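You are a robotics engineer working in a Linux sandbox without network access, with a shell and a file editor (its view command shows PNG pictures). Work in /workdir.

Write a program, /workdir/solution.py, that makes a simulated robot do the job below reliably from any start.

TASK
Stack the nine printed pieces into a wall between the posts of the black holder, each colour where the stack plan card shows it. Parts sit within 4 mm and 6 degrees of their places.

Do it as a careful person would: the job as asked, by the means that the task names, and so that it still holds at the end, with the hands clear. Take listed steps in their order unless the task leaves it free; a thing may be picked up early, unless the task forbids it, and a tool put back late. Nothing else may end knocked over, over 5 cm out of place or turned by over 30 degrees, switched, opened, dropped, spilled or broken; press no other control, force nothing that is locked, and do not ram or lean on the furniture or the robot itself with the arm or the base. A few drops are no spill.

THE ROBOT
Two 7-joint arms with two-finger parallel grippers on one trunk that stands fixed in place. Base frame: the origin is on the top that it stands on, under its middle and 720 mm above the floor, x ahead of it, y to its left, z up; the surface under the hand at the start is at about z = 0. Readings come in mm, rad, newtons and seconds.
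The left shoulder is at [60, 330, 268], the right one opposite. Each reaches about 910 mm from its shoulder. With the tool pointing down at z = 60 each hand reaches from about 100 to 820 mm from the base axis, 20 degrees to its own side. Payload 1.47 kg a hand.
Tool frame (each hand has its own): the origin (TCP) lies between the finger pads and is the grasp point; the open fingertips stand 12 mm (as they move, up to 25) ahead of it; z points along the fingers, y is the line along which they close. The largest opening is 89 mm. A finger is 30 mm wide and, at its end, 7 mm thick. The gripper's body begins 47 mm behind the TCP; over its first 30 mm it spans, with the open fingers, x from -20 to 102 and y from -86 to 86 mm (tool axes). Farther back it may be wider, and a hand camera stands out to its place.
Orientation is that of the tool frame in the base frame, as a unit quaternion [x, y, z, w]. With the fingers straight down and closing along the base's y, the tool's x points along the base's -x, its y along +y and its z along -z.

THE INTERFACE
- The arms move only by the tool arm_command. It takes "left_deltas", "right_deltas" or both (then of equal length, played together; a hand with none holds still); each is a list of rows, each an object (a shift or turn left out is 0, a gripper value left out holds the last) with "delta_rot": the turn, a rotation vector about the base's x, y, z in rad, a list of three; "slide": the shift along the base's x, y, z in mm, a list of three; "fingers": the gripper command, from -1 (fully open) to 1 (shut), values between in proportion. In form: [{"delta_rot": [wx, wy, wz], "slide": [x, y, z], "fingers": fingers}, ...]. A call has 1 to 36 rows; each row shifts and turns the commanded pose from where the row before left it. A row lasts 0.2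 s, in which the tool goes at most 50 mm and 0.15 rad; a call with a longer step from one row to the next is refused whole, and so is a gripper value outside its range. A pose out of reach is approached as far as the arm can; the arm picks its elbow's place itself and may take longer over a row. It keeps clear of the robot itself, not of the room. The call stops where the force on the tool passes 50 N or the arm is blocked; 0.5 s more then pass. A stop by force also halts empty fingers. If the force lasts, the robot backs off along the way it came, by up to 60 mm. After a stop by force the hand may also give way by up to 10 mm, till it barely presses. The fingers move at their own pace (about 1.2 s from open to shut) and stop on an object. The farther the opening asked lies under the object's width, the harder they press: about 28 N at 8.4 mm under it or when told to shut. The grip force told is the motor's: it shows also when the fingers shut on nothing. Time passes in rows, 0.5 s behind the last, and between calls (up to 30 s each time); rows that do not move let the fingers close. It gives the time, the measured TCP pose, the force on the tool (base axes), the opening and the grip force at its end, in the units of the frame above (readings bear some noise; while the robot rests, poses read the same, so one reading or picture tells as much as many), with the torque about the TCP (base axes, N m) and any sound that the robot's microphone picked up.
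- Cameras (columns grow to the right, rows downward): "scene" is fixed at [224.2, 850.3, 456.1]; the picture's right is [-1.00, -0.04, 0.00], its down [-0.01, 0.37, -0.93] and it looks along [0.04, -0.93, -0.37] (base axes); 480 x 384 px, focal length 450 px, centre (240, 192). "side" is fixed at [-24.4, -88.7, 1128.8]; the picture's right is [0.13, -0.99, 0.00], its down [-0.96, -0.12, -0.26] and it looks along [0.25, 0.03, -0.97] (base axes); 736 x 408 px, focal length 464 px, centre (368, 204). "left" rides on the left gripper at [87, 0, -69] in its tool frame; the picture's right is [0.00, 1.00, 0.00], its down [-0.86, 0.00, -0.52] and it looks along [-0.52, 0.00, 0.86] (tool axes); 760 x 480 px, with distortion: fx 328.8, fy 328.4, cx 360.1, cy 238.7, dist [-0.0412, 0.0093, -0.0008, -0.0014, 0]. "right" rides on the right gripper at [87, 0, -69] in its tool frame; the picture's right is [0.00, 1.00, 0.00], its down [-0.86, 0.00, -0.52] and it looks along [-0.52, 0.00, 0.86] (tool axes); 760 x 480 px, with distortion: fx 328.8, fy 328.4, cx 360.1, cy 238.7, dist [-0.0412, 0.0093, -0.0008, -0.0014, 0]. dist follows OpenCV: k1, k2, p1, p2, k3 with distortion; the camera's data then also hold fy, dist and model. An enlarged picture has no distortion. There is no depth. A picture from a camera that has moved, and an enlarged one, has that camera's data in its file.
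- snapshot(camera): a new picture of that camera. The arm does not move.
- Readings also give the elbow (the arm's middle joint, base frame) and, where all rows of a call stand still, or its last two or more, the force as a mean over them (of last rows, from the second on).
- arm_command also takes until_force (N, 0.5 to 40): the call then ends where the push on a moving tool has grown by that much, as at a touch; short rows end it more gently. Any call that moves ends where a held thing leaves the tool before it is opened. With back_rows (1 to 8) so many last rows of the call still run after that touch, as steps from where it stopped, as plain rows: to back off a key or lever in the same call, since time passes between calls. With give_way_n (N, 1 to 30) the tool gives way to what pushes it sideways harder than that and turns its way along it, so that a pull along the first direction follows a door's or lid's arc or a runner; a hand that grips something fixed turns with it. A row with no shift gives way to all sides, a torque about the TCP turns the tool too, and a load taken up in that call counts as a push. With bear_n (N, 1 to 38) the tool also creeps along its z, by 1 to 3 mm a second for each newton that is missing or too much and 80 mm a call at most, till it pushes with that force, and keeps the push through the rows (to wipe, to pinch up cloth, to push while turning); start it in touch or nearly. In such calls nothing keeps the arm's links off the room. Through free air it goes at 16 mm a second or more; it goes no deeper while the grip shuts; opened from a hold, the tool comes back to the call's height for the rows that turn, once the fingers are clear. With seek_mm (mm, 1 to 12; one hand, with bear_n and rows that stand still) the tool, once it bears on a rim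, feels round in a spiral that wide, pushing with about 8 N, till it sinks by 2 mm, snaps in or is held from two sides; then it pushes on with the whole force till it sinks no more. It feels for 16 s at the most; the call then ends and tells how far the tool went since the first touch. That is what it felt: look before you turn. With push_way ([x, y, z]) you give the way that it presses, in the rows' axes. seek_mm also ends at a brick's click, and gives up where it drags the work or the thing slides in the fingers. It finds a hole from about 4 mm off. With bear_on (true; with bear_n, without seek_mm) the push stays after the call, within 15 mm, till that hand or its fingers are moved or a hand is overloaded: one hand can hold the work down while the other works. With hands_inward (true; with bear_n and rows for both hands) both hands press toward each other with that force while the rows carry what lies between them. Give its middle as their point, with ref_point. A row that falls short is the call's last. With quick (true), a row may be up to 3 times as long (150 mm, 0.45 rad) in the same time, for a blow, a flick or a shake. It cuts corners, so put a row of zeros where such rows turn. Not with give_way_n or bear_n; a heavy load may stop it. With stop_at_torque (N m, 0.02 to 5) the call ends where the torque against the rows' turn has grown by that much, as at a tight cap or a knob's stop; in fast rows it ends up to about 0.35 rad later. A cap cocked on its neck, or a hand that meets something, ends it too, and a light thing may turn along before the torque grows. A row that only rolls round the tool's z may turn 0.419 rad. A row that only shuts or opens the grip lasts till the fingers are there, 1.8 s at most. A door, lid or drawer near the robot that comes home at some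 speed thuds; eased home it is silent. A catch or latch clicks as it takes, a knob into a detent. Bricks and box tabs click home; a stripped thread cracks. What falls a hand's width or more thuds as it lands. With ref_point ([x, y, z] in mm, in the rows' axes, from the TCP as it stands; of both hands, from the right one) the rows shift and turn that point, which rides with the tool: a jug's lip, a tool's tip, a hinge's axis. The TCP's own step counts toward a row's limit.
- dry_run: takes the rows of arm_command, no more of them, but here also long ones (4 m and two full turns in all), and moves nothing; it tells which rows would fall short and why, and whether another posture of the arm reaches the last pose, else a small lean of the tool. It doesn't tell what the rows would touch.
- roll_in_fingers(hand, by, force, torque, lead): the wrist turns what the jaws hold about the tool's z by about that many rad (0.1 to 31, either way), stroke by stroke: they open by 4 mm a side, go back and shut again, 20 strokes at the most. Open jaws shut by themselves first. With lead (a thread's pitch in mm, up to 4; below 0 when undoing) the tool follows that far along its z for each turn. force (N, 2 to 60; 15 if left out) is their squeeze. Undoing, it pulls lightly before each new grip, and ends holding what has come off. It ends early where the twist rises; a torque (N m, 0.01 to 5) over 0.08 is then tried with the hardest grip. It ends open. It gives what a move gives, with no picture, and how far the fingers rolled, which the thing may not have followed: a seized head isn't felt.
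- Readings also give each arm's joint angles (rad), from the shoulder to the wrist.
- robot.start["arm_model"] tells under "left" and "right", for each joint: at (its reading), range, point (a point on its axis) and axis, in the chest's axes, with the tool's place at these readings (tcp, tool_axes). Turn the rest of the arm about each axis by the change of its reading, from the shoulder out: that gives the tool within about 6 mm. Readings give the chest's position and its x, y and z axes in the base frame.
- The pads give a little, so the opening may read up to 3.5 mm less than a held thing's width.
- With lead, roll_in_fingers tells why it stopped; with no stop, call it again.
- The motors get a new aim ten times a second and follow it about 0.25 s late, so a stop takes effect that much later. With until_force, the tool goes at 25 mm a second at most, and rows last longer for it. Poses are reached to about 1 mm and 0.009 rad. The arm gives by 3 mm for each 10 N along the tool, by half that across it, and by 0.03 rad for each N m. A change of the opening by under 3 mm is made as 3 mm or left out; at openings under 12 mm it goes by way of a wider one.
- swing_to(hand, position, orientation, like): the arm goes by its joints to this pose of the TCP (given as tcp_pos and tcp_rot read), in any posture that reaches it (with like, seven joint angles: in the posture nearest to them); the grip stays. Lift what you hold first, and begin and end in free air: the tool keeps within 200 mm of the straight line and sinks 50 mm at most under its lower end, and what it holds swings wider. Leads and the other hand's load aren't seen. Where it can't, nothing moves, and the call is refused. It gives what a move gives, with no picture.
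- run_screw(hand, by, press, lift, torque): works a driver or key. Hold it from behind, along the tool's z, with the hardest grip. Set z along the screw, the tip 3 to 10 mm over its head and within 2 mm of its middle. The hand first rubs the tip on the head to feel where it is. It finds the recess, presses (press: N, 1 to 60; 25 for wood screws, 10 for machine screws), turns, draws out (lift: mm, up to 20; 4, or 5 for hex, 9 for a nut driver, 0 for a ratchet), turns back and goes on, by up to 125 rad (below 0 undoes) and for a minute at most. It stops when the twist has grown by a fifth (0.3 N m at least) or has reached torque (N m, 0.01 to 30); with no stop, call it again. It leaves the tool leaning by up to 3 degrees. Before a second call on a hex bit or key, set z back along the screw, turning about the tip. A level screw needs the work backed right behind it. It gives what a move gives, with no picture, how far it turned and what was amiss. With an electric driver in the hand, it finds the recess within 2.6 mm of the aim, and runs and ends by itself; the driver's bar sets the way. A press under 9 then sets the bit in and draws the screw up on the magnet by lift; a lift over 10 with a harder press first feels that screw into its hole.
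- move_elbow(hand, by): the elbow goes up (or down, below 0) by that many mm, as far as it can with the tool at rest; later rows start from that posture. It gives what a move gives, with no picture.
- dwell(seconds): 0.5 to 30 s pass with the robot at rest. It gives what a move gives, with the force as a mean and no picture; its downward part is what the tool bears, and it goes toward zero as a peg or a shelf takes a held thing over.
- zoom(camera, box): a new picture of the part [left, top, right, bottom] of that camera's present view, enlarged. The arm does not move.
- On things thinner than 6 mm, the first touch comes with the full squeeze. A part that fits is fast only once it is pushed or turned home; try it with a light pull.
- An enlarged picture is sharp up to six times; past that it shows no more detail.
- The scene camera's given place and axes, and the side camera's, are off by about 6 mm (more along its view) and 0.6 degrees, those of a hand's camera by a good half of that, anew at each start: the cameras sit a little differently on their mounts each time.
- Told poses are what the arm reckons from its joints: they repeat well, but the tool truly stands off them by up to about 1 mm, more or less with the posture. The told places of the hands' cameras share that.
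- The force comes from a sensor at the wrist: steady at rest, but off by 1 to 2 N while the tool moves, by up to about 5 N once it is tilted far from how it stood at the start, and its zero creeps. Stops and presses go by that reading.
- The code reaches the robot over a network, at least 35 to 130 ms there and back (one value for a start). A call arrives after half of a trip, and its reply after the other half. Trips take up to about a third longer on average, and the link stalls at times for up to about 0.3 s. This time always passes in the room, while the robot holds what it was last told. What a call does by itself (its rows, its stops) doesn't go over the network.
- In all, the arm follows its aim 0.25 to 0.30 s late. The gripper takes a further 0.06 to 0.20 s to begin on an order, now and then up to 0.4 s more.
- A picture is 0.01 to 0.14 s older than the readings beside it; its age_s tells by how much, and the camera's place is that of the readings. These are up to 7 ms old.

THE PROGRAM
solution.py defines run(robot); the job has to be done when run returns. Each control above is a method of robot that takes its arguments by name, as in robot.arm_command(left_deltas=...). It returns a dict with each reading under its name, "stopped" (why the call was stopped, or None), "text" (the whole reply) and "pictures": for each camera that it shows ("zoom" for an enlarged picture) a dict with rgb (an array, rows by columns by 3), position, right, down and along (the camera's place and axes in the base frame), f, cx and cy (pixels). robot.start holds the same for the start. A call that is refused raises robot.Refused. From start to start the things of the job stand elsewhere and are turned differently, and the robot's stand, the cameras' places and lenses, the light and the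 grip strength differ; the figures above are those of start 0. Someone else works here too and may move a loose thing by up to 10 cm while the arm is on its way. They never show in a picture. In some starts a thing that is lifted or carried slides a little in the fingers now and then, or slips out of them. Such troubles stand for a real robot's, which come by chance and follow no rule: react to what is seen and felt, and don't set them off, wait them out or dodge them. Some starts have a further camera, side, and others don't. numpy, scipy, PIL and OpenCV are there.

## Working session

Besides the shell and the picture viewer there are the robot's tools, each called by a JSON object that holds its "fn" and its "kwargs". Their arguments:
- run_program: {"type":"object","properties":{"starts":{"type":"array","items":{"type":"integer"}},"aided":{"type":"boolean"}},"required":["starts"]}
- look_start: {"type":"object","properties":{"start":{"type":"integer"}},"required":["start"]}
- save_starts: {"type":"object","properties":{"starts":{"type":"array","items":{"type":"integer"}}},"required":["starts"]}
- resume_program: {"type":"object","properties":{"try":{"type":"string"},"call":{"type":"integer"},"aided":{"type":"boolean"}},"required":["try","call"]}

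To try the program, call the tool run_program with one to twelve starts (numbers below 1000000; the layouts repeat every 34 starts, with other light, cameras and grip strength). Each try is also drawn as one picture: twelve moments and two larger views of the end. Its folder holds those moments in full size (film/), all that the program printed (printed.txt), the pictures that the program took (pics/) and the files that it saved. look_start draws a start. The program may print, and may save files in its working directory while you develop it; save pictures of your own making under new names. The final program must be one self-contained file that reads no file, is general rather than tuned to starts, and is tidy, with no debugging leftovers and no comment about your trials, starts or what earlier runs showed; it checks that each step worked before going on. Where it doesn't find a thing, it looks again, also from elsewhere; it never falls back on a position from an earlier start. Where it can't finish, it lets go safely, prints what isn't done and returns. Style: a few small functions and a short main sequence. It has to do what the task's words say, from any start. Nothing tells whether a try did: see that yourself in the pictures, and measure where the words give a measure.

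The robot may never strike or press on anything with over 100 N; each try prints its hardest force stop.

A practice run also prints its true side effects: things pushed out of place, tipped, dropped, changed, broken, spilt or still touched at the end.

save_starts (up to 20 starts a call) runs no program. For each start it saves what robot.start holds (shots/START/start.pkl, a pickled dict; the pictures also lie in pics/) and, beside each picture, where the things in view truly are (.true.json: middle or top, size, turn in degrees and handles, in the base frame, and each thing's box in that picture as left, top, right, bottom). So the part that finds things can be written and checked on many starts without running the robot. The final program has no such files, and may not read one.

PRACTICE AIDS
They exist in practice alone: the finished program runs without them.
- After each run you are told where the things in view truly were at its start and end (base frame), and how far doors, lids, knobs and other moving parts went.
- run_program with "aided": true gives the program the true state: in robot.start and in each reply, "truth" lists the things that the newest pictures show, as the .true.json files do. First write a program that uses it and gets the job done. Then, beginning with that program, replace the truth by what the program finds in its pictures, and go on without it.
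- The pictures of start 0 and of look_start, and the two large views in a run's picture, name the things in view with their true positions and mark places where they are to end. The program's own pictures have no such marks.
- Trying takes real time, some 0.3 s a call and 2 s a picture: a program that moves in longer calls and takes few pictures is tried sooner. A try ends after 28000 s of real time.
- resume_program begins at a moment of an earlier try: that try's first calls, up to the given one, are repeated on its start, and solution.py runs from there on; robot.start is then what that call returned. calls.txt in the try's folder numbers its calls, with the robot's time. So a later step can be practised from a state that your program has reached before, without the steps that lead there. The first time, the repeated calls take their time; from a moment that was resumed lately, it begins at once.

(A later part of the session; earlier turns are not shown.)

```bash
cd /workdir && cat parts/e_*.py parts/f_*.py
```

```text
# ---------------------------------------------------------------- what is known of the scene

TOLERANCE = np.array([4.0, 6.0])      # mm and degrees that a piece may be off its place


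class Scene:
    def __init__(self, robot):
        readings = dict(robot.start)
        self.arms = [Arm(robot, name, readings) for name in ("left", "right")]
        self.card, self.holder = Thing("white", CARD), Thing("black", HOLDER)
        self.pieces = []
        self.area = None        # the part of the table that things were seen to stand on
        self.random = np.random.default_rng(0)

    def other(self, arm):
        return self.arms[arm is self.arms[0]]

    def furniture(self):
        known = [] if self.card.pose is None else [grown(self.card.solids, 7), placed(self.card.pose, BACK_WALL)]
        return join(grown(MAST, 8), *known)

    def wall(self):
        return [self.holder] + [piece for piece in self.pieces if piece.seated]

    def things(self, *without):
        return join(*[thing.solids for thing in [self.holder, *self.pieces] if thing not in without])

    def obstacles(self, arm, piece=None, other_at_home=False):
        other = self.other(arm)
        body = grown(other.solids(other.home if other_at_home else other.posture), 10)
        return join(TABLE, self.furniture(), self.things(piece), body)

    def view(self, picture, arm=None):
        blockers = grown(join(MAST, *[each.solids(each.posture) for each in self.arms]), 3)
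        blockers = blockers[length(blockers[:, :3, 3] - picture["position"]) > 60]
        if arm is None:
            return View(picture, table_colour(picture["rgb"]), blockers)
        if np.any(picture.get("dist", 0)):
            arm.woods.append(table_colour(picture["rgb"]))
        return View({**picture, "position": picture["position"] + arm.offset}, np.median(arm.woods, 0), blockers, arm.mount)

    def snapshot(self, arm, focus=None):
        """A view from a hand's camera, enlarged to the solids in focus if there are any."""
        if focus is None:
            return self.view(arm.call("snapshot", camera=arm.name)["pictures"][arm.name], arm)
        pixels = arm.first_view.project(apply(arm.first_view.pose @ inverse(arm.pose @ arm.camera), corners(focus)))
        bounds = np.clip([pixels.min(0) - 15, pixels.max(0) + 15], 0, arm.first_view.size).astype(int)
        return self.view(arm.call("zoom", camera=arm.name, box=bounds.ravel().tolist())["pictures"]["zoom"], arm)

    def is_in_slot(self, piece, distance, degrees):
        return any(is_near(twin, self.holder.pose @ piece.slot, distance, degrees) for twin in piece.pose @ symmetries(piece.shape))

    def around(self, *things):
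        """The solids that may hide some things or be in their way."""
        return join(self.furniture(), self.things(*things))

    def missing(self):
        return [piece for piece in self.pieces if not piece.found]

    def free_pieces(self):
        return [piece for piece in self.pieces if all(arm.load is not piece for arm in self.arms)]

    def track(self, view, piece):
        """Brings a piece's pose up to date with a view; tells whether the view shows it.
        A glimpse of a missing piece tells only where to look for it."""
        others, fit = self.around(piece, *self.missing()), Support()
        if piece.pose is not None and view.overlooks(piece.pose[:3, 3]):
            count = support([view], piece, others).count
            fit = best_fit([view], piece, [piece.pose] * (count > 30), ON_TABLE, others)
            piece.found &= count < 50 or fit.share > 0.45
        if fit.share < 0.7 or not (piece.found or fit.whole):
            fit = find_resting(view, piece, others)
            if fit.share < 0.75 or not fit.whole:
                piece.pose = fit.pose if fit.share > 0.25 and not piece.found else piece.pose
                return False
        piece.pose, piece.found = fit.pose, True
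        return True

    def watch(self, view):
        """Tracks all loose pieces, and returns those that the view shows."""
        return [piece for piece in self.free_pieces() if not piece.seated and self.track(view, piece)]

    def accept(self, piece, fit):
        piece.found = fit.share > 0.78 and fit.whole
        if piece.found:
            piece.pose = fit.pose
            piece.seated = self.is_in_slot(piece, *0.8 * TOLERANCE)

    def find_fallen(self, views, piece):
        """Seeks a piece that may lean on something or have dropped into the wall."""
        others = self.around(*self.missing())
        evidence = [piece_evidence(view, piece, self.furniture()) for view in views]
        guesses = [self.holder.pose @ piece.slot, *free_guesses(evidence, piece, others, self.random)]
        self.accept(piece, best_fit(views, piece, guesses, ANYHOW, others))

    def fit_wall(self, views, arm=None):
        """Fits the cameras, the pieces in the holder and an arm's load to the views, and notes which pieces are seated."""
        pieces = [piece for piece in self.free_pieces() if self.is_in_slot(piece, 10, 15)]
        freedoms = {piece: freedom(piece.pose, IN_WALL) if piece.seated else ANYHOW / 6 for piece in pieces}
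        freedoms[self.holder] = FIXED
        if arm:
            freedoms[arm.load] = freedom(arm.pose, SLIPPED if len(views) > 1 else IN_FINGERS)
        adjust(views, freedoms, self.around(*freedoms), (5, 3, 2, 1.5, 1.5), ARM_ERROR)
        if arm:
            arm.hold = inverse(arm.pose) @ arm.load.pose
        for piece in pieces:
            fit = support(views, piece, self.around(piece))
            if piece.seated:
                piece.seated = (fit.share - 0.6) * fit.count > -8 and self.is_in_slot(piece, *TOLERANCE)
            else:
                self.accept(piece, fit)


# ---------------------------------------------------------------- travelling

def swing_is_clear(arm, first, last, gaps, end_gaps):
    """Whether the straight way between two postures is free and one that swing_to takes."""
    shares = np.linspace(0, 1, int(length((last - first) * (2, 2, 2, 2, 1, 1, 0.5)) / 0.05) + 3)
    postures = first + np.outer(shares, last - first)
    spots = arm.tools(postures)[:, :3, 3]
    straight = spots[0] + np.outer(shares, spots[-1] - spots[0])
    if length(spots - straight).max() > 160 or spots[:, 2].min() < straight[:, 2].min() - 35:
        return False
    ramp = np.arange(len(shares)) - 1.5
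    return (gaps(postures) > np.minimum(12, np.minimum(end_gaps[0] + ramp, end_gaps[1] + ramp[::-1]))).all()


def waypoints(scene, arm, ends, count=60):
    """Postures above and around two ends, and between them with the arm drawn in."""
    near = np.tile(ends, (count // 2, 1))
    offsets = scene.random.uniform((-110, -110, 20), (110, 110, 220), (count, 3))
    offsets[:6] = np.outer(np.repeat((60, 130, 220), 2), (0, 0, 1))
    near = arm.solve(frame(offsets) @ arm.tools(near), near)[0]
    between = ends[0] + scene.random.random((count, 7)) * (ends[1] - ends[0]) + scene.random.normal(0, 0.2, (count, 7))
    between[:, 1:6] += scene.random.random((count, 1)) * ((-0.5, 0, 2, 0, 1.6) - between[:, 1:6])
    return np.clip(np.vstack([near, between]), arm.low + 0.1, arm.high - 0.1)


def shortest_route(costs, is_clear):
    """The cheapest row of nodes from the first to the second whose legs all prove clear, or None."""
    checked = set()
    for _ in range(250):
        before, route = dijkstra(costs, indices=0, return_predecessors=True)[1], [1]
        if before[1] < 0:
            break
        while route[0]:
            route.insert(0, before[route[0]])
        for leg in zip(route, route[1:]):
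            if leg not in checked and not is_clear(list(leg)):
                costs[leg] = 0
                costs[leg[0]] *= 1.01
                costs[:, leg[1]] *= 1.01
                break
            checked.add(leg)
        else:
            return route
    return None


def find_way(scene, arm, goal):
    """Postures to swing through to the goal, above all that lies on the table."""
    carried = join(fingers(arm.opening, arm.opening), placed(arm.hold, grown(arm.load.shape, 3)) if arm.load else join())
    obstacles = join(placed(shift(z=CUBE), TABLE), scene.obstacles(arm, arm.load))
    gaps = partial(arm.clearance, carried=carried, obstacles=obstacles)
    ends = np.array([arm.posture, goal])
    for _ in range(5):
        nodes = waypoints(scene, arm, ends)
        nodes = np.vstack([ends, nodes[gaps(nodes) > 15]])
        room = gaps(nodes)
        costs = abs(nodes[:, None] - nodes).max(2) + 0.3 * length(nodes[:, None] - nodes) + 1
        route = shortest_route(costs, lambda leg: swing_is_clear(arm, *nodes[leg], gaps, room[leg]))
        if route:
            return nodes[route[1:]]
    raise Refusal(f"the {arm.name} arm has no free way")


def travel(scene, arm, goal):
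    """Swings an arm, with the piece that it holds, to a posture."""
    if abs(arm.posture - goal).max() < 0.3 and is_near(arm.pose, arm.tools(goal[None])[0], 3, 1.5):
        return
    for posture in find_way(scene, arm, goal):
        stopped = arm.swing(posture)
        if stopped:
            raise Trouble(f"the {arm.name} arm was stopped: {stopped}")


def choose_home(scene, arm):
    """A folded posture in which an arm waits: turned outward if the room allows, else facing the holder."""
    toward = scene.holder.pose[:3, 3] - arm.shoulder
    postures = np.linspace((np.arctan2(toward[1], toward[0]), -0.75, 0, 2.35, 0, 1.55, 0),
                           (1.6 * arm.side, -0.4, 0, 2.15, 0, 1.4, 0), 20) * (arm.axes[0, 2], 1, 1, 1, 1, 1, 1)
    gaps = arm.clearance(postures, fingers(0, WIDE_OPEN), scene.furniture())
    return postures[-1 if gaps[5:].min() > 15 else gaps.argmax()]


def make_room(scene, arm):
    """Sends the other arm home; where this one bars the way, it goes home first."""
    other = scene.other(arm)
    try:
        travel(scene, other, other.home)
    except Refusal:
        travel(scene, arm, arm.home)
        travel(scene, other, other.home)


def viewpoint(scene, arm, targets, sides, obstacles, count=1500):
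    """The cost and the posture of a clear view of the targets, from as near one of the sides as may be."""
    sides = unit(np.array(sides))
    toward = unit(scene.random.choice(sides, count) + scene.random.normal(size=(count, 3)) * scene.random.random((count, 1)))
    right = unit(np.cross(toward, scene.random.normal(size=(count, 3))))
    distance = scene.random.triangular(320, 340, 600, count)
    cameras = frame(targets.mean(0) + distance[:, None] * toward, np.stack([right, np.cross(right, toward), -toward], 2))
    hidden = np.mean([ray_length(target, toward, join(obstacles, arm.column)) < distance for target in targets], 0)
    postures, strain = arm.solve(cameras @ inverse(arm.camera))
    costs = 25 * (1 - (toward @ sides.T).max(1)) + 12 * hidden + distance / 100 + strain + 0.5 * abs(postures - arm.posture).max(1)
    costs[(toward[:, 2] < 0.25) | (arm.tools(postures)[:, 2, 3] < 150) | (postures[:, 0] > MAST_BEARING - 0.5)] = np.inf
    left = np.flatnonzero(costs < np.inf)
    if len(left):
        costs[left[arm.clearance(postures[left], fingers(0, WIDE_OPEN), grown(obstacles, 15)) <= 15]] = np.inf
    return costs.min(), postures[costs.argmin()]


def look_at(scene, target, arms, side=(0, 0, 1)):
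    """A view of a point by the best placed of the given arms."""
    options = [(*viewpoint(scene, arm, target[None], [side], scene.obstacles(arm, other_at_home=True)), arm) for arm in arms]
    cost, posture, arm = min(options, key=itemgetter(0))
    if cost == np.inf:
        raise Refusal("no hand can look there")
    make_room(scene, arm)
    travel(scene, arm, posture)
    arm.set_opening(WIDE_OPEN)
    arm.call("dwell", seconds=0.5)
    return scene.snapshot(arm)


# ---------------------------------------------------------------- planning the handling

GRIP = np.dtype([("pose", float, (4, 4)), ("width", float), ("cost", float)])
BACK_OFF, LIFT = 70.0, 50.0


@dataclass
class Move:
    """One pick and place; a target of None is the piece's slot in the wall."""
    cost: float
    arm: Arm
    grip: np.void
    target: np.ndarray = None


def make_grips(shape):
    """The tool poses, in a piece's frame, in which both pads bear squarely on it."""
    found, cells = [], shape[:, :3, 3]
    pad = grid(np.linspace(-13, 13, 7), [0], np.linspace(-12, 21, 9))
    rim = np.r_[pad, grid((-22, 22), [0], range(-44, 30, 4)), grid(range(-16, 17, 8), [0], (29, -24, -44))]
    for axis, base in enumerate((turn("z", 90), frame(), turn("x", 90))):
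        for angle in range(0, 360, 15):
            tools = base @ turn("y", angle) @ frame(grid(np.arange(-42, 43, 3.5), [0], np.arange(-54, 20, 3)))
            across = [k for k in range(3) if k != axis]
            over = (abs(apply(tools, rim)[:, :, None, across] - cells[:, across]) < CUBE / 2 + 0.5).all(-1)
            low, high = np.where(over, cells[:, axis], 99).min(2), np.where(over, cells[:, axis], -99).max(2)
            bears = ((low == low.min(1)[:, None]) & (high == high.max(1)[:, None]) & over.any(2))[:, :len(pad)]
            grips, share = np.zeros(len(tools), GRIP), bears.mean(1)
            middle = (apply(tools, pad) * bears[..., None]).mean(1) / np.maximum(share, 0.01)[:, None]
            tools[:, axis, 3] = (low.min(1) + high.max(1)) / 2
            grips["pose"], grips["width"] = tools, high.max(1) - low.min(1) + CUBE
            grips["cost"] = 0.6 / np.maximum(share, 0.01) + length(middle[:, across]) / 25
            clear = apply(inverse(tools), corners(shape))[..., 2].min(1) > -38
            found.append(grips[clear & (share > 0.22) & (grips["width"] < 60)])
    grips = np.concatenate(found * 2)
    grips["pose"][len(grips) // 2:] @= turn("z", 180)
    return grips


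def finger_room(grips):
    narrow, wide = (fingers(width, width + PLAY) for width in (CUBE, CUBE + PITCH))
    return np.where((grips["width"] > 40)[:, None, None, None], wide, narrow)


def rated(grips, pose, obstacles=join(), tilt_cost=1.0):
    """Those grips that leave the hand free with the piece at a pose, with their costs raised to suit."""
    tilt = np.degrees(np.arccos(np.clip(-(pose @ grips["pose"])[:, 2, 2], -1, 1)))
    grips, tilt = grips[tilt < 65], tilt[tilt < 65]
    hands = join(*[placed(pose @ grips["pose"], solids) for solids in (HAND, finger_room(grips))])
    lowest = hands[..., 2, 3] - (abs(hands[..., 2, :3]) * (hands[..., 4, :3] - hands[..., 4, 3:])).sum(-1)
    above = (lowest - hands[..., 4, 3]).min(1) > 3
    grips, gaps = grips[above], clearance(hands[above], obstacles, 10.0)
    grips["cost"] += tilt_cost * (tilt[above] / 45) ** 2 + 4 / np.maximum(gaps, 1)
    return grips[gaps > 2.5]


def varied(grips, each=2):
    """The best few grips of each direction."""
    grips = grips[np.argsort(grips["cost"])]
    _, kinds = np.unique(np.rint(grips["pose"][:, :3, :3] * 19.3).astype(int), axis=0, return_inverse=True)
    return grips[sorted(index for kind in set(kinds) for index in np.flatnonzero(kinds == kind)[:each])]
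< truncated lines 298-490 >
...uble("the card could not be read")


def fit_mount(scene, views, pieces):
    """The correction of a camera's mount with which its views agree on the holder and the pieces."""
    mount = np.eye(4)
    for reach in (12, 6, 3):
        for view in views:
            view.pose = view.told @ mount
        things = [scene.holder, *pieces]
        mount = mount @ adjust(views, dict.fromkeys(things, ON_TABLE), scene.around(*things),
                               np.geomspace(reach, 1.5, 8), ARM_ERROR, MOUNT_ERROR)
        pieces = [piece for piece in pieces if support(views, piece, scene.around(piece)).share > 0.8]
    return mount


def calibrate(scene, arm):
    """Finds how a hand's camera truly sits, from views from three sides; returns the holder's exact pose."""
    arm.mount = np.eye(4)
    for _ in range(3):
        views, seen = [], []
        for side in ((-0.8, 0, 1), (0, -0.5, 1), (0.8, 0, 1)):
            views.append(look_at(scene, scene.holder.pose[:3, 3], [arm], scene.holder.pose[:3, :3] @ side))
            seen += scene.watch(views[-1])
        pose = find_holder(views, scene.card)
        if pose is not None:
            scene.holder.pose = pose
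            mount = fit_mount(scene, views, [piece for piece in scene.pieces if piece in seen and piece.found])
            if support(views, scene.holder, scene.around(scene.holder)).share > 0.7:
                arm.mount = mount
                return scene.holder.pose
    raise Trouble(f"the {arm.name} hand's camera does not find the holder")


def places_to_search(scene):
    """Yields, while pieces are missing, the points where they were last glimpsed, else points round the table."""
    places = np.r_[grid((-260, 260), [0], [0]), grid((0, -380, 380), [-120], [0]), grid((-330, 0, 330), [110], [0]),
                   grid((-220, 220), [-260], [0])]
    done = np.zeros((0, 3))
    while scene.missing() and len(done) < 40:
        wanted = [(piece.pose[:3, 3], 4) for piece in scene.missing() if piece.pose is not None]
        wanted += [(place, looks) for looks in (1, 2) for place in apply(scene.holder.pose, places)]
        due = [place for place, looks in wanted if (length(done - place) < 60).sum() < looks]
        if not due:
            return
        done = np.vstack([done, due[0]])
        yield due[0]


def search(scene):
    """Looks round until every piece is found."""
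    views = []
    for place in places_to_search(scene):
        with suppress(Refusal):
            views.append(look_at(scene, place, scene.arms, (*scene.random.uniform(-0.8, 0.8, 2), 1)))
            scene.watch(views[-1])
            for piece in scene.missing():
                if piece.pose is not None and len(views) > 1:
                    scene.find_fallen(views, piece)
    if scene.missing():
        raise Trouble("not found: " + ", ".join(piece.colour for piece in scene.missing()))


def inspect_wall(scene):
    """Looks at the wall from the front and from above, and notes which pieces are seated."""
    middle = (scene.holder.pose @ shift(z=60))[:3, 3]
    views = [look_at(scene, middle, scene.arms, scene.holder.pose[:3, :3] @ side) for side in ((0, -1, 0.7), (0, 0.5, 1))]
    for _ in range(2):
        scene.fit_wall(views)


def survey(scene, pictures):
    views = find_fixtures(scene, pictures)
    for arm in scene.arms:
        arm.home = choose_home(scene, arm)
    scene.pieces = learn_plan(scene, views)
    for _ in range(3):
        first, second = (calibrate(scene, arm) for arm in scene.arms)
        if is_near(first, second, 4, 0.5):
            break
    scene.arms[0].offset = difference(first, second)[:3]
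    scene.holder.pose = nudged(second, difference(second, first) * (0, 0, 0, 0.5, 0.5, 0.5))
    search(scene)
    feet = corners(join(scene.things(), scene.card.solids))[:, :2]
    scene.area = Delaunay(np.vstack([feet, *[arm.shoulder[:2] for arm in scene.arms]]))


# ---------------------------------------------------------------- handling

def come_near(scene, arm, tool, first):
    """Travels to a first pose, in a posture from which the tool pose is reached."""
    posture, strain = arm.solve(first[None], arm.solve(tool[None])[0])
    if np.isinf(strain[0]):
        raise Trouble("out of reach")
    travel(scene, arm, posture[0])


def lift(scene, arm, least):
    """Raises the held piece straight up till it is clear of everything."""
    heights = np.arange(least, 170, 10.0)
    gaps = clearance(placed(shift(z=heights), arm.load.solids), join(grown(TABLE, CUBE), scene.things(arm.load)))
    arm.slide(shift(z=heights[np.argmax(gaps > 12)]) @ arm.aim, 12)


def let_go(arm, opening):
    arm.load = None
    arm.set_opening(opening)
    arm.slide(arm.aim @ shift(z=-BACK_OFF), 15)


def confirm(scene, arm, piece):
    """Looks whether a loose piece is where it is taken to be."""
    expected, piece.seated = piece.pose, False
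    piece.found = piece in scene.watch(scene.snapshot(arm))
    if not piece.found or not is_near(expected, piece.pose, 9, 9):
        raise Trouble(f"the {piece.colour} piece is not where it was expected")


def hand_is_free(scene, piece, tool, width):
    hand = placed(tool[None], join(HAND, fingers(width, width + PLAY)))
    return clearance(hand, join(TABLE, scene.things(piece)))[0] > 0


def pick(scene, piece, arm, grip):
    make_room(scene, arm)
    come_near(scene, arm, piece.pose @ grip["pose"], piece.pose @ grip["pose"] @ shift(z=-BACK_OFF))
    arm.set_opening(grip["width"] + PLAY)
    confirm(scene, arm, piece)
    tool = piece.pose @ grip["pose"]
    if not hand_is_free(scene, piece, tool, grip["width"]):
        raise Trouble(f"something lies too near the {piece.colour} piece")
    blocked = arm.slide(tool @ shift(z=10 - BACK_OFF)) or arm.slide(tool, 4, until_force=5)
    if not blocked:
        arm.set_opening(0)
    if blocked or abs(arm.opening + 1 - grip["width"]) > 3:
        let_go(arm, grip["width"] + PLAY)
        piece.found = False
        raise Trouble(f"the grip missed the {piece.colour} piece")
    squared = inverse(grip["pose"])
    arm.load, arm.hold = piece, nudged(squared, difference(squared, inverse(arm.pose) @ piece.pose) * (1, 0, 1, 0, 1, 0))
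    lift(scene, arm, LIFT)


def check_hold(scene, arm, views):
    """Finds how the held piece now lies in the fingers, if enough of it shows; tells whether the views agree."""
    piece, others = arm.load, scene.around(arm.load)
    if support(views, piece, others).count < 40:
        return True
    best = best_fit(views, piece, [piece.pose], freedom(arm.pose, IN_FINGERS), others)
    for angles, spreads in (([0], IN_FINGERS), ((0, -12, 12, -24, 24), SLIPPED)):
        if best.share < 0.85:
            x, z, angle = grid((0, -7, 7), (0, 7, -7, 14), angles).T
            fit = best_fit(views, piece, arm.pose @ shift(x, 0, z) @ turn("y", angle) @ arm.hold, freedom(arm.pose, spreads), others)
            best = fit if fit.share > best.share + 0.07 else best
    if best.share > 0.6:
        piece.pose, arm.hold = best.pose, inverse(arm.pose) @ best.pose
    return best.share > 0.6


def carry(arm, pose, pace, force=6):
    """Takes the held piece straight toward a pose till it touches something; tells whether it did."""
    return arm.slide(pose @ inverse(arm.hold), pace, until_force=force)


def set_on_table(scene, arm, target):
    piece, above = arm.load, shift(z=LIFT) @ target
    come_near(scene, arm, target @ inverse(arm.hold), above @ inverse(arm.hold))
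    for _ in range(4):
        view = scene.snapshot(arm)
        check_hold(scene, arm, [view])
        if is_near(piece.pose, target, 6, 3):
            break
        scene.watch(view)
        if (clearance(placed(target[None], piece.shape), scene.things(piece))[0] < 10
                or not hand_is_free(scene, piece, target @ inverse(arm.hold), arm.opening)):
            raise Trouble(f"the {piece.colour} piece cannot be set down as planned")
        if not carry(arm, shift(z=8) @ target, 5):
            carry(arm, shift(z=-8) @ target, 1.5, 3)
    let_go(arm, arm.opening + PLAY)
    piece.pose = target
    confirm(scene, arm, piece)


def post_watcher(scene, arm):
    """Brings the other hand, if it can get there, to where it sees the held piece go into the wall.
    Returns the arms that see it."""
    watcher, piece, slot = scene.other(arm), arm.load, scene.holder.pose @ arm.load.slot
    lowered = arm.solve(slot @ inverse(arm.hold) @ shift(z=(0, -BACK_OFF)), arm.posture)[0]
    obstacles = join(scene.obstacles(watcher, piece), *[grown(arm.solids(posture), 10) for posture in lowered])
    targets = apply(np.array([piece.pose, slot]), piece.shape[:, :3, 3]).reshape(-1, 3)
    for height in (0.5, 1, 2):
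        cost, posture = viewpoint(scene, watcher, targets, grid([0], (-1, 1), [height]) @ slot[:3, :3].T, obstacles)
        with suppress(Trouble):
            if cost < np.inf:
                travel(scene, watcher, posture)
                watcher.set_opening(WIDE_OPEN)
                return [arm, watcher]
    return [arm]


def measure_wall(scene, arms):
    """Measures the wall, and the piece that the first arm holds, with the cameras of the given arms."""
    arm, seated = arms[0], scene.wall()[1:]
    arm.call("dwell", seconds=0.5)
    focus = join(scene.holder.solids, arm.load.solids if arm.load else join())
    views = [scene.snapshot(arm)] + [scene.snapshot(watcher, focus) for watcher in arms[1:]]
    scene.fit_wall(views)
    if arm.load and not check_hold(scene, arm, views):
        raise Trouble(f"the {arm.load.colour} piece lies askew in the fingers")
    scene.fit_wall(views, arm if arm.load else None)
    if not all(piece.seated for piece in seated):
        raise Trouble("the wall has changed")


def best_entry(scene, piece):
    """The shift along the wall that keeps a piece clearest of its neighbours, and the height at which it comes to rest."""
    wall, slot = join(*[thing.solids for thing in scene.wall()]), scene.holder.pose @ piece.slot
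    offsets, heights = np.arange(-3, 3.01, 0.1), np.arange(2, -3, -0.2)
    way = join(*[placed(shift(z=height), piece.shape) for height in (6, 30, 55)])
    offset = offsets[np.argmax(clearance(placed(slot @ shift(offsets), way), grown(wall, -1), 2.8) - 0.05 * abs(offsets))]
    touches = clearance(placed(slot @ shift(offset, 0, heights), grown(piece.shape, (-2, 0, 0, 0))), wall) < 0
    return offset, heights[touches].max(initial=heights[-1])


def check_way_in(scene, arm):
    """Makes sure that the arm can still seat its piece, as that now lies in the fingers."""
    piece, tool = arm.load, scene.holder.pose @ arm.load.slot @ inverse(arm.hold)
    postures, strain = arm.solve(np.array([frame(), *way_out(scene, piece, True)]) @ tool, arm.posture)
    gaps = arm.clearance(postures, fingers(CUBE, CUBE + PLAY), scene.obstacles(arm, piece))
    if strain.max() == np.inf or gaps.min() < 0:
        raise Trouble(f"the {piece.colour} piece has slid too far in the fingers")


def lower_into_slot(scene, arm, arms, force, aside):
    """Lowers the held piece from above its slot till it touches; tells whether that is where it belongs."""
    piece, slot = arm.load, scene.holder.pose @ arm.load.slot
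    offset, height = best_entry(scene, piece)
    carry(arm, slot @ shift(offset + aside, 0, piece.pose[2, 3] - slot[2, 3] - 2), 3)
    if not carry(arm, slot @ shift(offset + aside, 0, height + 2), 3, force):
        carry(arm, slot @ shift(z=height + 1), 1, 3)
        carry(arm, slot @ shift(z=height - 4), 1, 3)
    if not scene.is_in_slot(piece, 3, 3):
        measure_wall(scene, arms)
    return scene.is_in_slot(piece, 3, 3)


def set_in_wall(scene, arm):
    piece, slot = arm.load, scene.holder.pose @ arm.load.slot
    above, beside, before = (step @ slot for step in way_out(scene, piece, True))
    come_near(scene, arm, slot @ inverse(arm.hold), before @ inverse(arm.hold))
    arms = post_watcher(scene, arm)
    measure_wall(scene, arms)
    check_way_in(scene, arm)
    if carry(arm, before, 5) or carry(arm, beside, 5) or carry(arm, above @ shift(best_entry(scene, piece)[0]), 3):
        raise Trouble(f"the {piece.colour} piece met something above the wall")
    for force, aside in ((3, 0), (4, 0), (5, 1), (5, -1), (8, 0)):
        measure_wall(scene, arms)
        check_way_in(scene, arm)
        if lower_into_slot(scene, arm, arms, force, aside):
            let_go(arm, CUBE + PLAY)
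            piece.seated = True
            measure_wall(scene, arms)
            make_room(scene, arm)
            return
        arm.slide(shift(z=above[2, 3] - piece.pose[2, 3]) @ arm.aim, 5)
    raise Trouble(f"the {piece.colour} piece did not go into its place")


def put_down(scene, arm):
    lift(scene, arm, 10)
    make_room(scene, arm)
    check_hold(scene, arm, [scene.snapshot(arm)])
    set_on_table(scene, arm, plan_put_down(scene, arm))


# ---------------------------------------------------------------- the job

def take_stock(scene):
    """Empties the hands and finds out anew where everything is."""
    for arm in scene.arms:
        if arm.load:
            put_down(scene, arm)
    if any(scene.is_in_slot(piece, 10, 15) for piece in scene.pieces):
        inspect_wall(scene)
    search(scene)


def move_next_piece(scene, doubt):
    search(scene)
    piece, move = plan_move(scene, doubt)
    pick(scene, piece, move.arm, move.grip)
    if move.target is None:
        set_in_wall(scene, move.arm)
    else:
        set_on_table(scene, move.arm, move.target)


def build_wall(scene):
    """Moves pieces till a last look finds them all seated, or till too many steps in a row have failed."""
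    failures = 0
    for _ in range(90):
        try:
            if failures or all(piece.seated for piece in scene.pieces):
                take_stock(scene)
                if all(piece.seated for piece in scene.pieces):
                    return
            move_next_piece(scene, failures)
            failures = 0
        except Trouble as trouble:
            failures += 1
            if failures > 7:
                raise
            print("Trying again:", trouble)
    raise Trouble("too many steps were needed")


def clear_hands(scene):
    for arm in scene.arms:
        with suppress(Trouble):
            if arm.load:
                put_down(scene, arm)
        with suppress(Trouble):
            if arm.load:
                carry(arm, shift(z=-arm.load.pose[2, 3]) @ arm.load.pose, 5)
                let_go(arm, arm.opening + PLAY)
    for arm in 2 * scene.arms:
        with suppress(Trouble):
            travel(scene, arm, arm.home)


def run(robot):
    scene = Scene(robot)
    try:
        survey(scene, robot.start["pictures"])
        build_wall(scene)
        print("The wall is built as the card shows it.")
    except Trouble as trouble:
        left = ", ".join(piece.colour for piece in scene.pieces if not piece.seated) or "all"
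        print(f"Not done: {trouble}. Pieces not seen in their places: {left}.")
    clear_hands(scene)
```

```bash
cd /workdir && sed -n 295,448p parts/e_job.py
```

```text
    grips = grips[np.argsort(grips["cost"])]
    _, kinds = np.unique(np.rint(grips["pose"][:, :3, :3] * 19.3).astype(int), axis=0, return_inverse=True)
    return grips[sorted(index for kind in set(kinds) for index in np.flatnonzero(kinds == kind)[:each])]


def way_out(scene, piece, in_wall):
    """The shifts that take a held piece from its place into free air."""
    if not in_wall:
        return [shift(z=LIFT)]
    cubes = apply(piece.slot, piece.shape[:, :3, 3])
    near = [cube[2] for other in scene.pieces if other.seated and other is not piece
            for cube in apply(other.slot, other.shape[:, :3, 3]) if abs(cube[0] - cubes[:, 0]).min() < 1.5 * PITCH]
    rise = max(near, default=0) + PITCH + 12 - cubes[:, 2].min()
    aside = -8 * np.sign(piece.slot[0, 3])
    return [frame(scene.holder.pose[:3, :3] @ step) for step in ((0, 0, rise), (aside, 0, rise), (aside, -60, rise + 10))]


def strain_at(scene, arm, piece, poses, grips, in_wall=False, margin=0):
    """The cost for an arm of coming to, holding and leaving a piece at these poses; infinite where it can't."""
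    obstacles = grown(scene.obstacles(arm, piece, other_at_home=True)[1:], margin)
    tools, room = poses @ grips["pose"], finger_room(grips)
    overhead = shift(z=100) @ tools @ shift(z=-BACK_OFF)
    goals = [tools, tools @ shift(z=-BACK_OFF), tools @ shift(z=-BACK_OFF / 3)]
    postures, costs = arm.solve(tools) if len(grips) else (None, np.zeros(0))
    for goal in goals + [step @ tools for step in way_out(scene, piece, in_wall)[::2]] + [overhead]:
        left = np.flatnonzero(costs < np.inf)
        if len(left):
            reached, strain = arm.solve(goal[left], postures[left])
            gaps = arm.clearance(reached, room[left], obstacles)
            strain = np.where(gaps > 2, strain + 12 / np.maximum(gaps, 2), np.inf)
            costs[left] = np.maximum(costs[left], strain.clip(max=12) if goal is overhead else strain)
    return costs + np.maximum(length(tools[:, :2, 3] - arm.shoulder[:2]) - 420, 0) / 150


def holds(scene, piece, pose, grips, in_wall=False):
    """The moves, still without a target, in which an arm can hold the piece at a pose."""
    grips = varied(grips)
    return [Move(cost + grip["cost"], arm, grip) for arm in scene.arms
            for grip, cost in zip(grips, strain_at(scene, arm, piece, pose, grips, in_wall)) if cost < np.inf]


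def free_places(scene, piece, count=1000):
    """Random poses on the table with room for a piece, and a cost for lying far off the direct way."""
    spots = apply(scene.holder.pose, grid(range(-480, 481, 20), range(-300, 201, 20), [0]))
    spots = spots[scene.area.find_simplex(spots[:, :2]) >= 0]
    fixed = join(scene.around(piece), *[arm.column for arm in scene.arms])
    spots = spots[clearance(placed(frame(spots), box((-58, -58, -58), (58, 58, 130), 58)), fixed) > 5]
    spots = scene.random.choice(spots, count)
    detour = length(spots - piece.pose[:3, 3]) + length(spots - (scene.holder.pose @ piece.slot)[:3, 3])
    return frame(spots) @ turn("z", scene.random.uniform(0, 360, count)), detour / 600


def tried_at(scene, piece, moves, places, costs):
    """Draws one of the moves for each place, the cheap ones more often, and adds its cost there."""
    own = np.array([move.cost for move in moves])
    drawn = scene.random.choice(len(moves), len(places), p=softmax(-0.7 * own))
    costs, grips = costs + own[drawn], np.array([move.grip for move in moves], GRIP)[drawn]
    for arm in scene.arms:
        mine = np.array([move.arm is arm for move in moves])[drawn] & (costs < np.inf)
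        costs[mine] += strain_at(scene, arm, piece, places[mine], grips[mine], margin=15)
    return [moves[index] for index in drawn], costs


def moved_grip(twin, grip):
    return np.array((twin @ grip["pose"], grip["width"], grip["cost"]), GRIP)[()]


def plan_regrip(scene, piece, picks, sequels):
    """The best move that sets a piece down so that one of the moves listed for that rest can follow."""
    best = Move(np.inf, None, None)
    for (rest, lean), lasts in zip(rests(piece.shape), sequels):
        firsts = [replace(move, grip=moved_grip(twin, move.grip), target=twin) for twin in symmetries(piece.shape)
                  if lasts for move in holds(scene, piece, piece.pose, rated(picks, rest @ twin))]
        if firsts:
            places, costs = free_places(scene, piece)
            firsts, costs = tried_at(scene, piece, firsts, places @ rest, costs + 0.06 / lean ** 2)
            lasts, costs = tried_at(scene, piece, lasts, places @ rest, costs)
            costs += [0.7 * (first.arm is not last.arm) for first, last in zip(firsts, lasts)]
            if costs.min() < best.cost:
                first, place = firsts[costs.argmin()], places[costs.argmin()] @ rest
                best = Move(costs.min(), first.arm, moved_grip(inverse(first.target), first.grip), place @ first.target)
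    return best if best.arm else None


def plan_direct(scene, piece, ends, fixed, limit):
    """The best move that takes a piece, as it stands, into the wall with one of the given grips."""
    slot, options = scene.holder.pose @ piece.slot, []
    for pose in piece.pose @ symmetries(piece.shape):
        for move in holds(scene, piece, pose, rated(ends, pose, fixed)):
            strain = strain_at(scene, move.arm, piece, slot, move.grip[None], True)[0]
            if move.grip["cost"] + strain < limit:
                options.append((move.cost + strain, move, pose))
    if not options:
        return None
    _, move, piece.pose = min(options, key=itemgetter(0))
    return move


def any_move(scene, grips):
    return [Move(grip["cost"], arm, grip) for grip in varied(grips) for arm in scene.arms]


def plan_stacking(scene, piece, grips):
    """The next move for a piece: into the wall, else to where it is one or two new grips away from it."""
    fixed, slot = scene.around(piece), scene.holder.pose @ piece.slot
    poses = [rest for rest, _ in rests(piece.shape)]
    ends = rated(grips[abs(grips["pose"][:, 1, 1]) > 0.9], slot, fixed, 2.0)
    into_wall = [holds(scene, piece, slot, rated(ends, rest), True) for rest in poses]
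    limit = min((move.cost for moves in into_wall for move in moves), default=0) + 4
    into_wall = [[move for move in moves if move.cost < limit] for moves in into_wall]
    picks = rated(grips, piece.pose, fixed)
    move = plan_direct(scene, piece, ends, fixed, limit + 1) or plan_regrip(scene, piece, picks, into_wall)
    if not move and any(into_wall):
        leading = np.concatenate([rated(grips, rest) for rest, moves in zip(poses, into_wall) if moves])
        move = plan_regrip(scene, piece, picks, [any_move(scene, rated(leading, rest)) for rest in poses])
    return move


def plan_clearing(scene, piece, grips):
    """A move that takes a piece to any free place on the table."""
    picks = rated(grips, piece.pose, scene.around(piece))
    return plan_regrip(scene, piece, picks, [any_move(scene, rated(grips, rest)) for rest, _ in rests(piece.shape)])


def plan_move(scene, doubt):
    """The piece to move next and its move. Pieces in the way of the one whose turn it is go first.
    The more doubt, the more the choice of grips varies."""
    piece, *later = dropwhile(attrgetter("seated"), scene.pieces)
    above_holder = placed(scene.holder.pose, box((-140, -20, 0), (140, 20, 300)))
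    in_way = [other for other in later if clearance(other.solids[None], above_holder)[0] < 0]
    near = [other for other in later if length(other.pose[:3, 3] - piece.pose[:3, 3]) < 150]
    for plan, chosen in ([(plan_clearing, other) for other in sorted(in_way, key=lambda other: -other.pose[2, 3])[:1]]
                         or [(plan_stacking, piece), (plan_clearing, piece), *[(plan_clearing, other) for other in near]]):
        grips = make_grips(chosen.shape)
        grips["cost"] += doubt * scene.random.random(len(grips))
        move = plan(scene, chosen, grips)
        if move:
            return chosen, move
    raise Trouble(f"no hand can move the {chosen.colour} piece")


def plan_put_down(scene, arm):
    """The best pose on the table for the piece in a hand, as it is held."""
    piece, grips = arm.load, np.array([(inverse(arm.hold), arm.opening, 0)], GRIP)
    options = [(np.inf, None)]
    for rest, lean in rests(piece.shape):
        for grip in rated(grips, rest):
            places, costs = free_places(scene, piece, 400)
            _, costs = tried_at(scene, piece, [Move(grip["cost"], arm, grip)], places @ rest, costs + 0.06 / lean ** 2)
            options.append((costs.min(), places[costs.argmin()] @ rest))
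    cost, target = min(options, key=itemgetter(0))
    if cost == np.inf:
        raise Trouble("there is no place to put it down")
    return target
```

```bash
cd /workdir && sed -n 1,50p parts/f_main.py; cat dev/debug.py; cat dev/faults.py; cat dev/ed.py; cat dev/t2.py; cat dev/t23.py; cat dev/tr.sh
```

```text
# ---------------------------------------------------------------- looking round

def find_fixtures(scene, pictures):
    """Finds the card and the holder, drawing the hands in and turning them until both are seen."""
    views = [scene.view(picture) for picture in pictures.values()]
    for inward, angle in ((60, 30), (0, -60), (0, 90), (0, -120), (0, 60)):
        scene.card.pose = find_card(views)
        scene.holder.pose = None if scene.card.pose is None else find_holder(views, scene.card)
        if scene.holder.pose is not None:
            return views
        for arm in scene.arms:
            x, y = inward * unit(arm.shoulder[:2] - arm.pose[:2, 3])
            arm.slide(shift(x, y, inward / 2) @ arm.pose @ turn("z", angle))
            views.append(scene.snapshot(arm))
    raise Trouble("the card and the holder were not both found")


def building_order(plan):
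    """The pieces, each after all that lie below it; else wide ones first, and from the middle outward."""
    waiting, order = [piece_from_plan(colour, plan) for colour in COLOURS], []
    while waiting:
        done = np.isin(plan, [piece.colour for piece in order])
        ready = [piece for piece in waiting if (done | (plan == piece.colour))[:-1][plan[1:] == piece.colour].all()]
        if not ready:
            raise Trouble("the plan cannot be stacked from above")
        order.append(min(ready, key=lambda piece: abs(piece.slot[0, 3]) - 10 * np.ptp(piece.shape[:, 0, 3])))
        waiting.remove(order[-1])
    return order


def learn_plan(scene, views):
    for _ in range(5):
        plan = read_plan(views, scene.card)
        if plan is not None:
            return building_order(plan)
        face = scene.card.pose @ CARD_FACE @ frame(card_cells().mean(0))
        views = [look_at(scene, face[:3, 3], scene.arms, (0, 0, 0.5) - face[:3, 1])]
        pose = find_card(views)
        scene.card.pose = scene.card.pose if pose is None else pose
    raise Trouble("the card could not be read")


def fit_mount(scene, views, pieces):
    """The correction of a camera's mount with which its views agree on the holder and the pieces."""
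    mount = np.eye(4)
    for reach in (12, 6, 3):
        for view in views:
            view.pose = view.told @ mount


# ================================================================ DEV ONLY
import pickle as _pk, time as _tm, traceback as _tb, sys as _sys, copy as _cp
np.set_printoptions(precision=2,suppress=True,linewidth=200)
_LOG=[];_S={};_T0=_tm.time();_F=open('trace.txt','w')
def _p(*a): print(*a,file=_F,flush=True)
def _d(a,b):
    g=difference(a,b);return np.r_[g[:3],np.degrees(g[3:])]
def _where(): return '/'.join(f.name for f in _tb.extract_stack() if f.name in globals() and not f.name.startswith('_') and f.name not in('run','build_wall','move_next_piece'))
_call=Arm.call
def _c(self,control,**a):
    n=self.name
    try: r=_call(self,control,**a)
    except Trouble as e:
        _S['n']=_S.get('n',0)+1;_p('  #%d %s %s TROUBLE %s'%(_S['n'],n,control,e),'' if isinstance(e,Refusal) else self.readings['text'][:300].replace('\n',' '));raise
    if control in('snapshot','zoom'):
        sc=_S['scene'];pic=dict(list(r['pictures'].values())[0]);pic['rgb']=cv2.imencode('.png',pic['rgb'])[1]
        _LOG.append(dict(where=_where(),arm=n,pic=pic,truth=r.get('truth'),mount=self.mount,offset=sc.arms[0].offset,wood=np.median(self.woods,0),card=sc.card.pose,holder=sc.holder.pose,piece=_S.get('piece'),
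            readings={k:v for k,v in self.readings.items() if k.startswith(('left_','right_'))},pieces={p.colour:(p.pose,p.seated) for p in sc.pieces},found={p.colour:p.found for p in sc.pieces},hold=None,n=_S.get('n',0)+1,loads={a.name:(a.load.colour,a.hold) for a in sc.arms if a.load}))
        _p('  #%d pic %d %s %s'%(_S.get('n',0)+1,len(_LOG)-1,control,_where()))
    else: _p('  #%d %s %s t=%.0f/%.0f w=%.1f F=%s %s'%(_S.get('n',0)+1,n,control,r['time_s'],_tm.time()-_T0,self.opening,np.array(r[n+'_wrist_force']),r['stopped'] or ''),r.get('sound') or r.get('sounds') or '')
    _S['n']=_S.get('n',0)+1
    return r
Arm.call=_c
_slide=Arm.slide
def _s(self,goal,*a,**k):
    d=_d(self.pose,goal);r=_slide(self,goal,*a,**k);_p('      slide',d[:3],'err',_d(goal,self.pose));return r
Arm.slide=_s
_init=Scene.__init__
def _i(self,robot): _init(self,robot);_S['scene']=self
Scene.__init__=_i
def _wrap(name,before=None,after=None):
    f=globals()[name]
    def _g(*a,**k):
        if before: before(*a,**k)
        r=f(*a,**k)
        if after: after(r,*a,**k)
        return r
    globals()[name]=_g
_tilt=lambda T:round(np.degrees(np.arccos(-T[2,2]*.999999)))
def _pm(r,sc,*a):
    p,m=r;_S.update(piece=p.colour,p=p)
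    _p('PLAN',p.colour,m.arm.name,'cost %.1f'%m.cost,'at',p.pose[:3,3],'tilt',_tilt(p.pose@m.grip['pose']),'w %d'%m.grip['width'],'->',*(('wall',_tilt(m.grip['pose'])) if m.target is None else (m.target[:3,3],_tilt(m.target@m.grip['pose']))))
_wrap('plan_move',None,_pm)
_wrap('check_hold',lambda sc,arm,v:_S.update(h=arm.hold),lambda r,sc,arm,v:_p('      HOLD' if is_near(_S['h'],arm.hold,4,3) and r else '      SLIP',r,_d(_S['h'],arm.hold),'%.2f %d'%support(v,arm.load,sc.around(arm.load))[:2]))
_wrap('calibrate',None,lambda r,sc,arm:_p('MOUNT',arm.name,_d(np.eye(4),arm.mount),'holder',_d(np.eye(4),sc.holder.pose)))
def _centre(p):
    cc=corners(p.shape).reshape(-1,3);return apply(p.pose,(cc.min(0)+cc.max(0))[None]/2)[0]
def _mw(r,sc,arms):
    tr={t['name'].split()[0]:t for e in _LOG[-2:] for t in e['truth'] or []};p=_S['p']
    _p('      MEASURE',len(arms),'slot off',_d(p.slot,inverse(sc.holder.pose)@p.pose),'vs truth',(_centre(p)-tr[p.colour]['centre'])@sc.holder.pose[:3,:3] if p.colour in tr else '')
_wrap('measure_wall',None,_mw)
_fw=Scene.fit_wall
def _f(sc,views,*a):
    _fw(sc,views,*a);_p('      wall',*['%s%s %.2f/%d'%(p.colour[:3],'' if p.seated else '?' if p.found else '!',*support(views,p,sc.around(p))[:2]) for p in sc.pieces if sc.is_in_slot(p,10,15)])
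Scene.fit_wall=_f
_wrap('inspect_wall',None,lambda r,sc:[_p('      INSPECT',t.colour,_d(t.slot,inverse(sc.holder.pose)@t.pose)) for t in sc.wall()[1:]])
_wrap('best_entry',None,lambda r,sc,p:_p('      entry',np.array(r)))
_wrap('lower_into_slot',None,lambda r,sc,arm,*a:_p('      LOWERED',r,_d(arm.load.slot,inverse(sc.holder.pose)@arm.load.pose)))
_ac=Scene.accept
def _a(sc,p,f):
    _ac(sc,p,f)
    if 'search' in _where(): _p('      FALLEN',p.colour,'%.2f %d %d'%f[:3],p.found,p.seated,p.pose[:3,3],p.pose[2,:3])
Scene.accept=_a
_print=print
def print(*a,**k):
    _print(*a,**k)
    if 'file' not in k: _p('PRINT',*a)
_run=run
def run(robot):
    try: _run(robot)
    except Exception: _tb.print_exc(file=_sys.stdout)
    finally:
        _pk.dump(_LOG,open('log.pkl','wb'));print('real %.0f s, cpu %.0f s, %d pictures'%(_tm.time()-_T0,_tm.process_time(),len(_LOG)))

# ---- dev only: own faults, to exercise the recovery paths
_R=np.random.default_rng(int(_tm.time()*1000)%2**31);_K={'n':0,'fault':None}
def _drop(arm,why):
    _K['fault']=None;_p('FAULT',why,arm.load.colour,arm.load.pose[:3,3])
    for f in(-.6,1): arm.robot.arm_command(**{arm.name+'_deltas':[{'fingers':f}]});_S['n']+=1
def _arm_fault(sc,doubt):
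    _K['n']+=1
    if _K['fault'] is None and _K['n']%5==2 and _K['n']<25: _K['fault']=_R.choice(['moved','travel','wall','wall','blocked','topple'])
    if _K['fault']=='moved':
        _K['fault']=None;p=next(p for p in sc.pieces if not p.seated)
        for _ in range(50):
            a=_R.uniform(0,7);T=shift(*_R.uniform(30,100)*np.array([np.cos(a),np.sin(a)]))@nudged(p.pose,np.r_[0,0,0,0,0,_R.uniform(-.5,.5)])
            if clearance(placed(T[None],p.shape),join(sc.around(p),*[a.column for a in sc.arms]))[0]>10: _p('FAULT moved',p.colour,_d(p.pose,T));p.pose=T;break
_wrap('plan_move',_arm_fault)
_swing=Arm.swing
def _sw(self,q):
    if self.load and _K['fault']=='travel':
        _swing(self,self.posture+(q-self.posture)*_R.uniform(.2,.8));_drop(self,'travel');self.call('dwell',seconds=.5)
    return _swing(self,q)
Arm.swing=_sw
_carry=carry
def carry(arm,pose,pace,force=6):
    if _K['fault']=='wall' and 'set_in_wall' in _where() and ('lower' in _where() or _R.random()<.2): _drop(arm,'wall');return arm.call('dwell',seconds=.5)
    if _K['fault']=='topple' and 'set_on_table' in _where(): _drop(arm,'topple');return arm.call('dwell',seconds=.5)
    if _K['fault']=='blocked' and 'lower' in _where():
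        _K['fault']=None;arm.hold=shift(_R.choice([-5,5]))@turn('y',_R.uniform(-4,4))@arm.hold;_p('FAULT blocked',arm.load.colour)
    return _carry(arm,pose,pace,force)
def sub(f,a,b,n=1):
    import glob;f=glob.glob('/workdir/parts/'+f+'_*.py')[0] if len(f)==1 else f
    s=open(f).read(); assert s.count(a)>=1,(f,a); assert n==0 or s.count(a)==n,(f,a,s.count(a)); open(f,'w').write(s.replace(a,b))
def put(f,name,text):
    """replace a top-level def/class or a method (name with leading 4 spaces) by text"""
    import glob,re;f=glob.glob('/workdir/parts/'+f+'_*.py')[0] if len(f)==1 else f
    L=open(f).read().split('\n');ind=len(name)-len(name.lstrip())
    i=[k for k,l in enumerate(L) if re.match(' '*ind+'(def|class) '+name.strip()+r'\b',l)];assert len(i)==1,(name,i);i=i[0];j=i+1
    while j<len(L) and (not L[j].strip() or L[j].startswith(' '*(ind+1))): j+=1
    while not L[j-1].strip(): j-=1
    if not text.strip():
        while j<len(L) and not L[j].strip(): j+=1
    L[i:j]=text.strip('\n').split('\n') if text.strip() else [];open(f,'w').write('\n'.join(L))
from lib import *
# t2.py shuffle_mm seed layouts...   offline planner
L=pickle.load(open('/workdir/dev/layouts.pkl','rb'))
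def setq(arm,q): arm.swing(q); arm.robot.swings-=1
def shuffle(sc,mm,rng):
    for p in sc.pieces:
        for _ in range(50):
            a=rng.uniform(0,7);T=shift(*rng.uniform(.3,1)*mm*np.array([np.cos(a),np.sin(a)]))@nudged(p.pose,np.r_[0,0,0,0,0,rng.uniform(-.5,.5)])
            if clearance(placed(T[None],p.shape),join(sc.furniture(),sc.things(p),*[a.column for a in sc.arms]))[0]>10: p.pose=T;break
for s in map(int,sys.argv[3:]):
    if s not in L or L[s][1] is None: continue
    rb=Fake(pickle.load(open(f'/workdir/shots/{s}/start.pkl','rb')));sc=Scene(rb);sc.card.pose,sc.holder.pose=L[s];th=truth(s)
    sc.pieces=building_order(PLAN)
    for p in sc.pieces: p.pose=true_pose(p,th[p.colour]);p.found=True
    sc.area=Delaunay(np.vstack([corners(p.solids).reshape(-1,3)[:,:2] for p in sc.pieces+[sc.card]]+[a.shoulder[:2] for a in sc.arms]))
    if float(sys.argv[1]): shuffle(sc,float(sys.argv[1]),np.random.default_rng([s,int(sys.argv[2])]))
    for a in sc.arms: a.home=choose_home(sc,a)
    out='';t0=time.time();tp=0;doubt=0;last=None;n=0
    while not all(p.seated for p in sc.pieces) and doubt<6 and n<45:
        try:
            t=time.time();p,m=plan_move(sc,doubt);tp+=time.time()-t;arm=m.arm;make_room(sc,arm);n+=1
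            if p is not last: out+=' '+p.colour[:2]+':';last=p
            wall=m.target is None;tg=sc.holder.pose@p.slot if wall else m.target
            T0=(p.pose@m.grip['pose'])[None];T1=(tg@m.grip['pose'])[None];q0=arm.solve(T0)[0];q1=arm.solve(T1)[0]
            out+=arm.name[0].upper() if wall else '%s%d'%(arm.name[0],tg[2,3])
            arm.readings[arm.name+'_gripper_width']=m.grip['width']+PLAY
            come_near(sc,arm,T0[0],T0[0]@shift(z=-BACK_OFF));arm.readings[arm.name+'_gripper_width']=m.grip['width']
            P0=p.pose;arm.load,arm.hold=p,inverse(m.grip['pose']);setq(arm,arm.solve(shift(z=LIFT)@T0,q0)[0][0])
            come_near(sc,arm,T1[0],way_out(sc,p,wall)[-1]@T1[0])
            if wall:
                w=post_watcher(sc,arm)[-1];d=(inverse(sc.holder.pose@p.slot)@w.pose@w.camera)[:3,3]
                out+='%+d'%(10*unit(d)[1]) if w is not arm else '(NONE)'
            arm.load=None
            setq(arm,arm.solve(T1@shift(z=-BACK_OFF),q1)[0][0]);p.pose=tg;p.seated=wall;doubt=0
            if wall: make_room(sc,arm)
        except Trouble as e:
            out+=' !!'+str(e)[:40].replace('no hand can move the ','');doubt+=1
            for a in sc.arms:
                if a.load: a.load.pose=P0;a.load=None
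    q=[p for p in sc.pieces if not p.seated]
    print(s,'%.0f/%.0fs'%(tp,time.time()-t0),n,out,'FAIL %s'%q[0].pose[:2,3] if q else '',flush=True)
from lib import *
g=Log(13,1033);g.at(len(g.L)-1);sc=g.sc;p=g.P['purple'];print(p.pose)
for a in sc.arms: a.home=choose_home(sc,a)
G=make_grips(p.shape);picks=rated(G,p.pose,join(sc.furniture(),sc.things(p)));V=varied(picks);print(len(G),len(picks),len(V))
for arm in sc.arms:
  T=p.pose@V['pose'];q,s=arm.solve(T);ob=sc.obstacles(arm,p,True)[1:]
  print(arm.name,np.isfinite(s).sum())
  for k in np.flatnonzero(s<np.inf):
    goals=np.array([T[k],T[k]@shift(z=-70),shift(z=100)@T[k]@shift(z=-70),shift(z=50)@T[k]]);r,st=arm.solve(goals,q[k]);room=finger_room(V[k:k+1])[0]
    print('  ',T[k,:3,2]*10,T[k,:3,0]*10,q[k],st,arm.clearance(r,room,ob),arm.clearance(r,room,join()))
#!/bin/bash
# tr.sh run start pattern before after [m]
grep -m${6:-1} -B$4 -A$5 "$3" /workdir/runs/$(printf %03d $1)_start$2/trace.txt | grep -v -E "swing_to.*\]  $|dwell" | sed -E 's/: the force on the tool changed.*//; s/ t=[0-9\/]+//; s/arm_command/cmd/; s/ +/ /g; s/\[ /[/g' | awk '/ cmd /{printf "%s",$0; getline n; if(n~/slide/){print n}else{print ""; print n}; next}{print}' | cut -c1-190
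```

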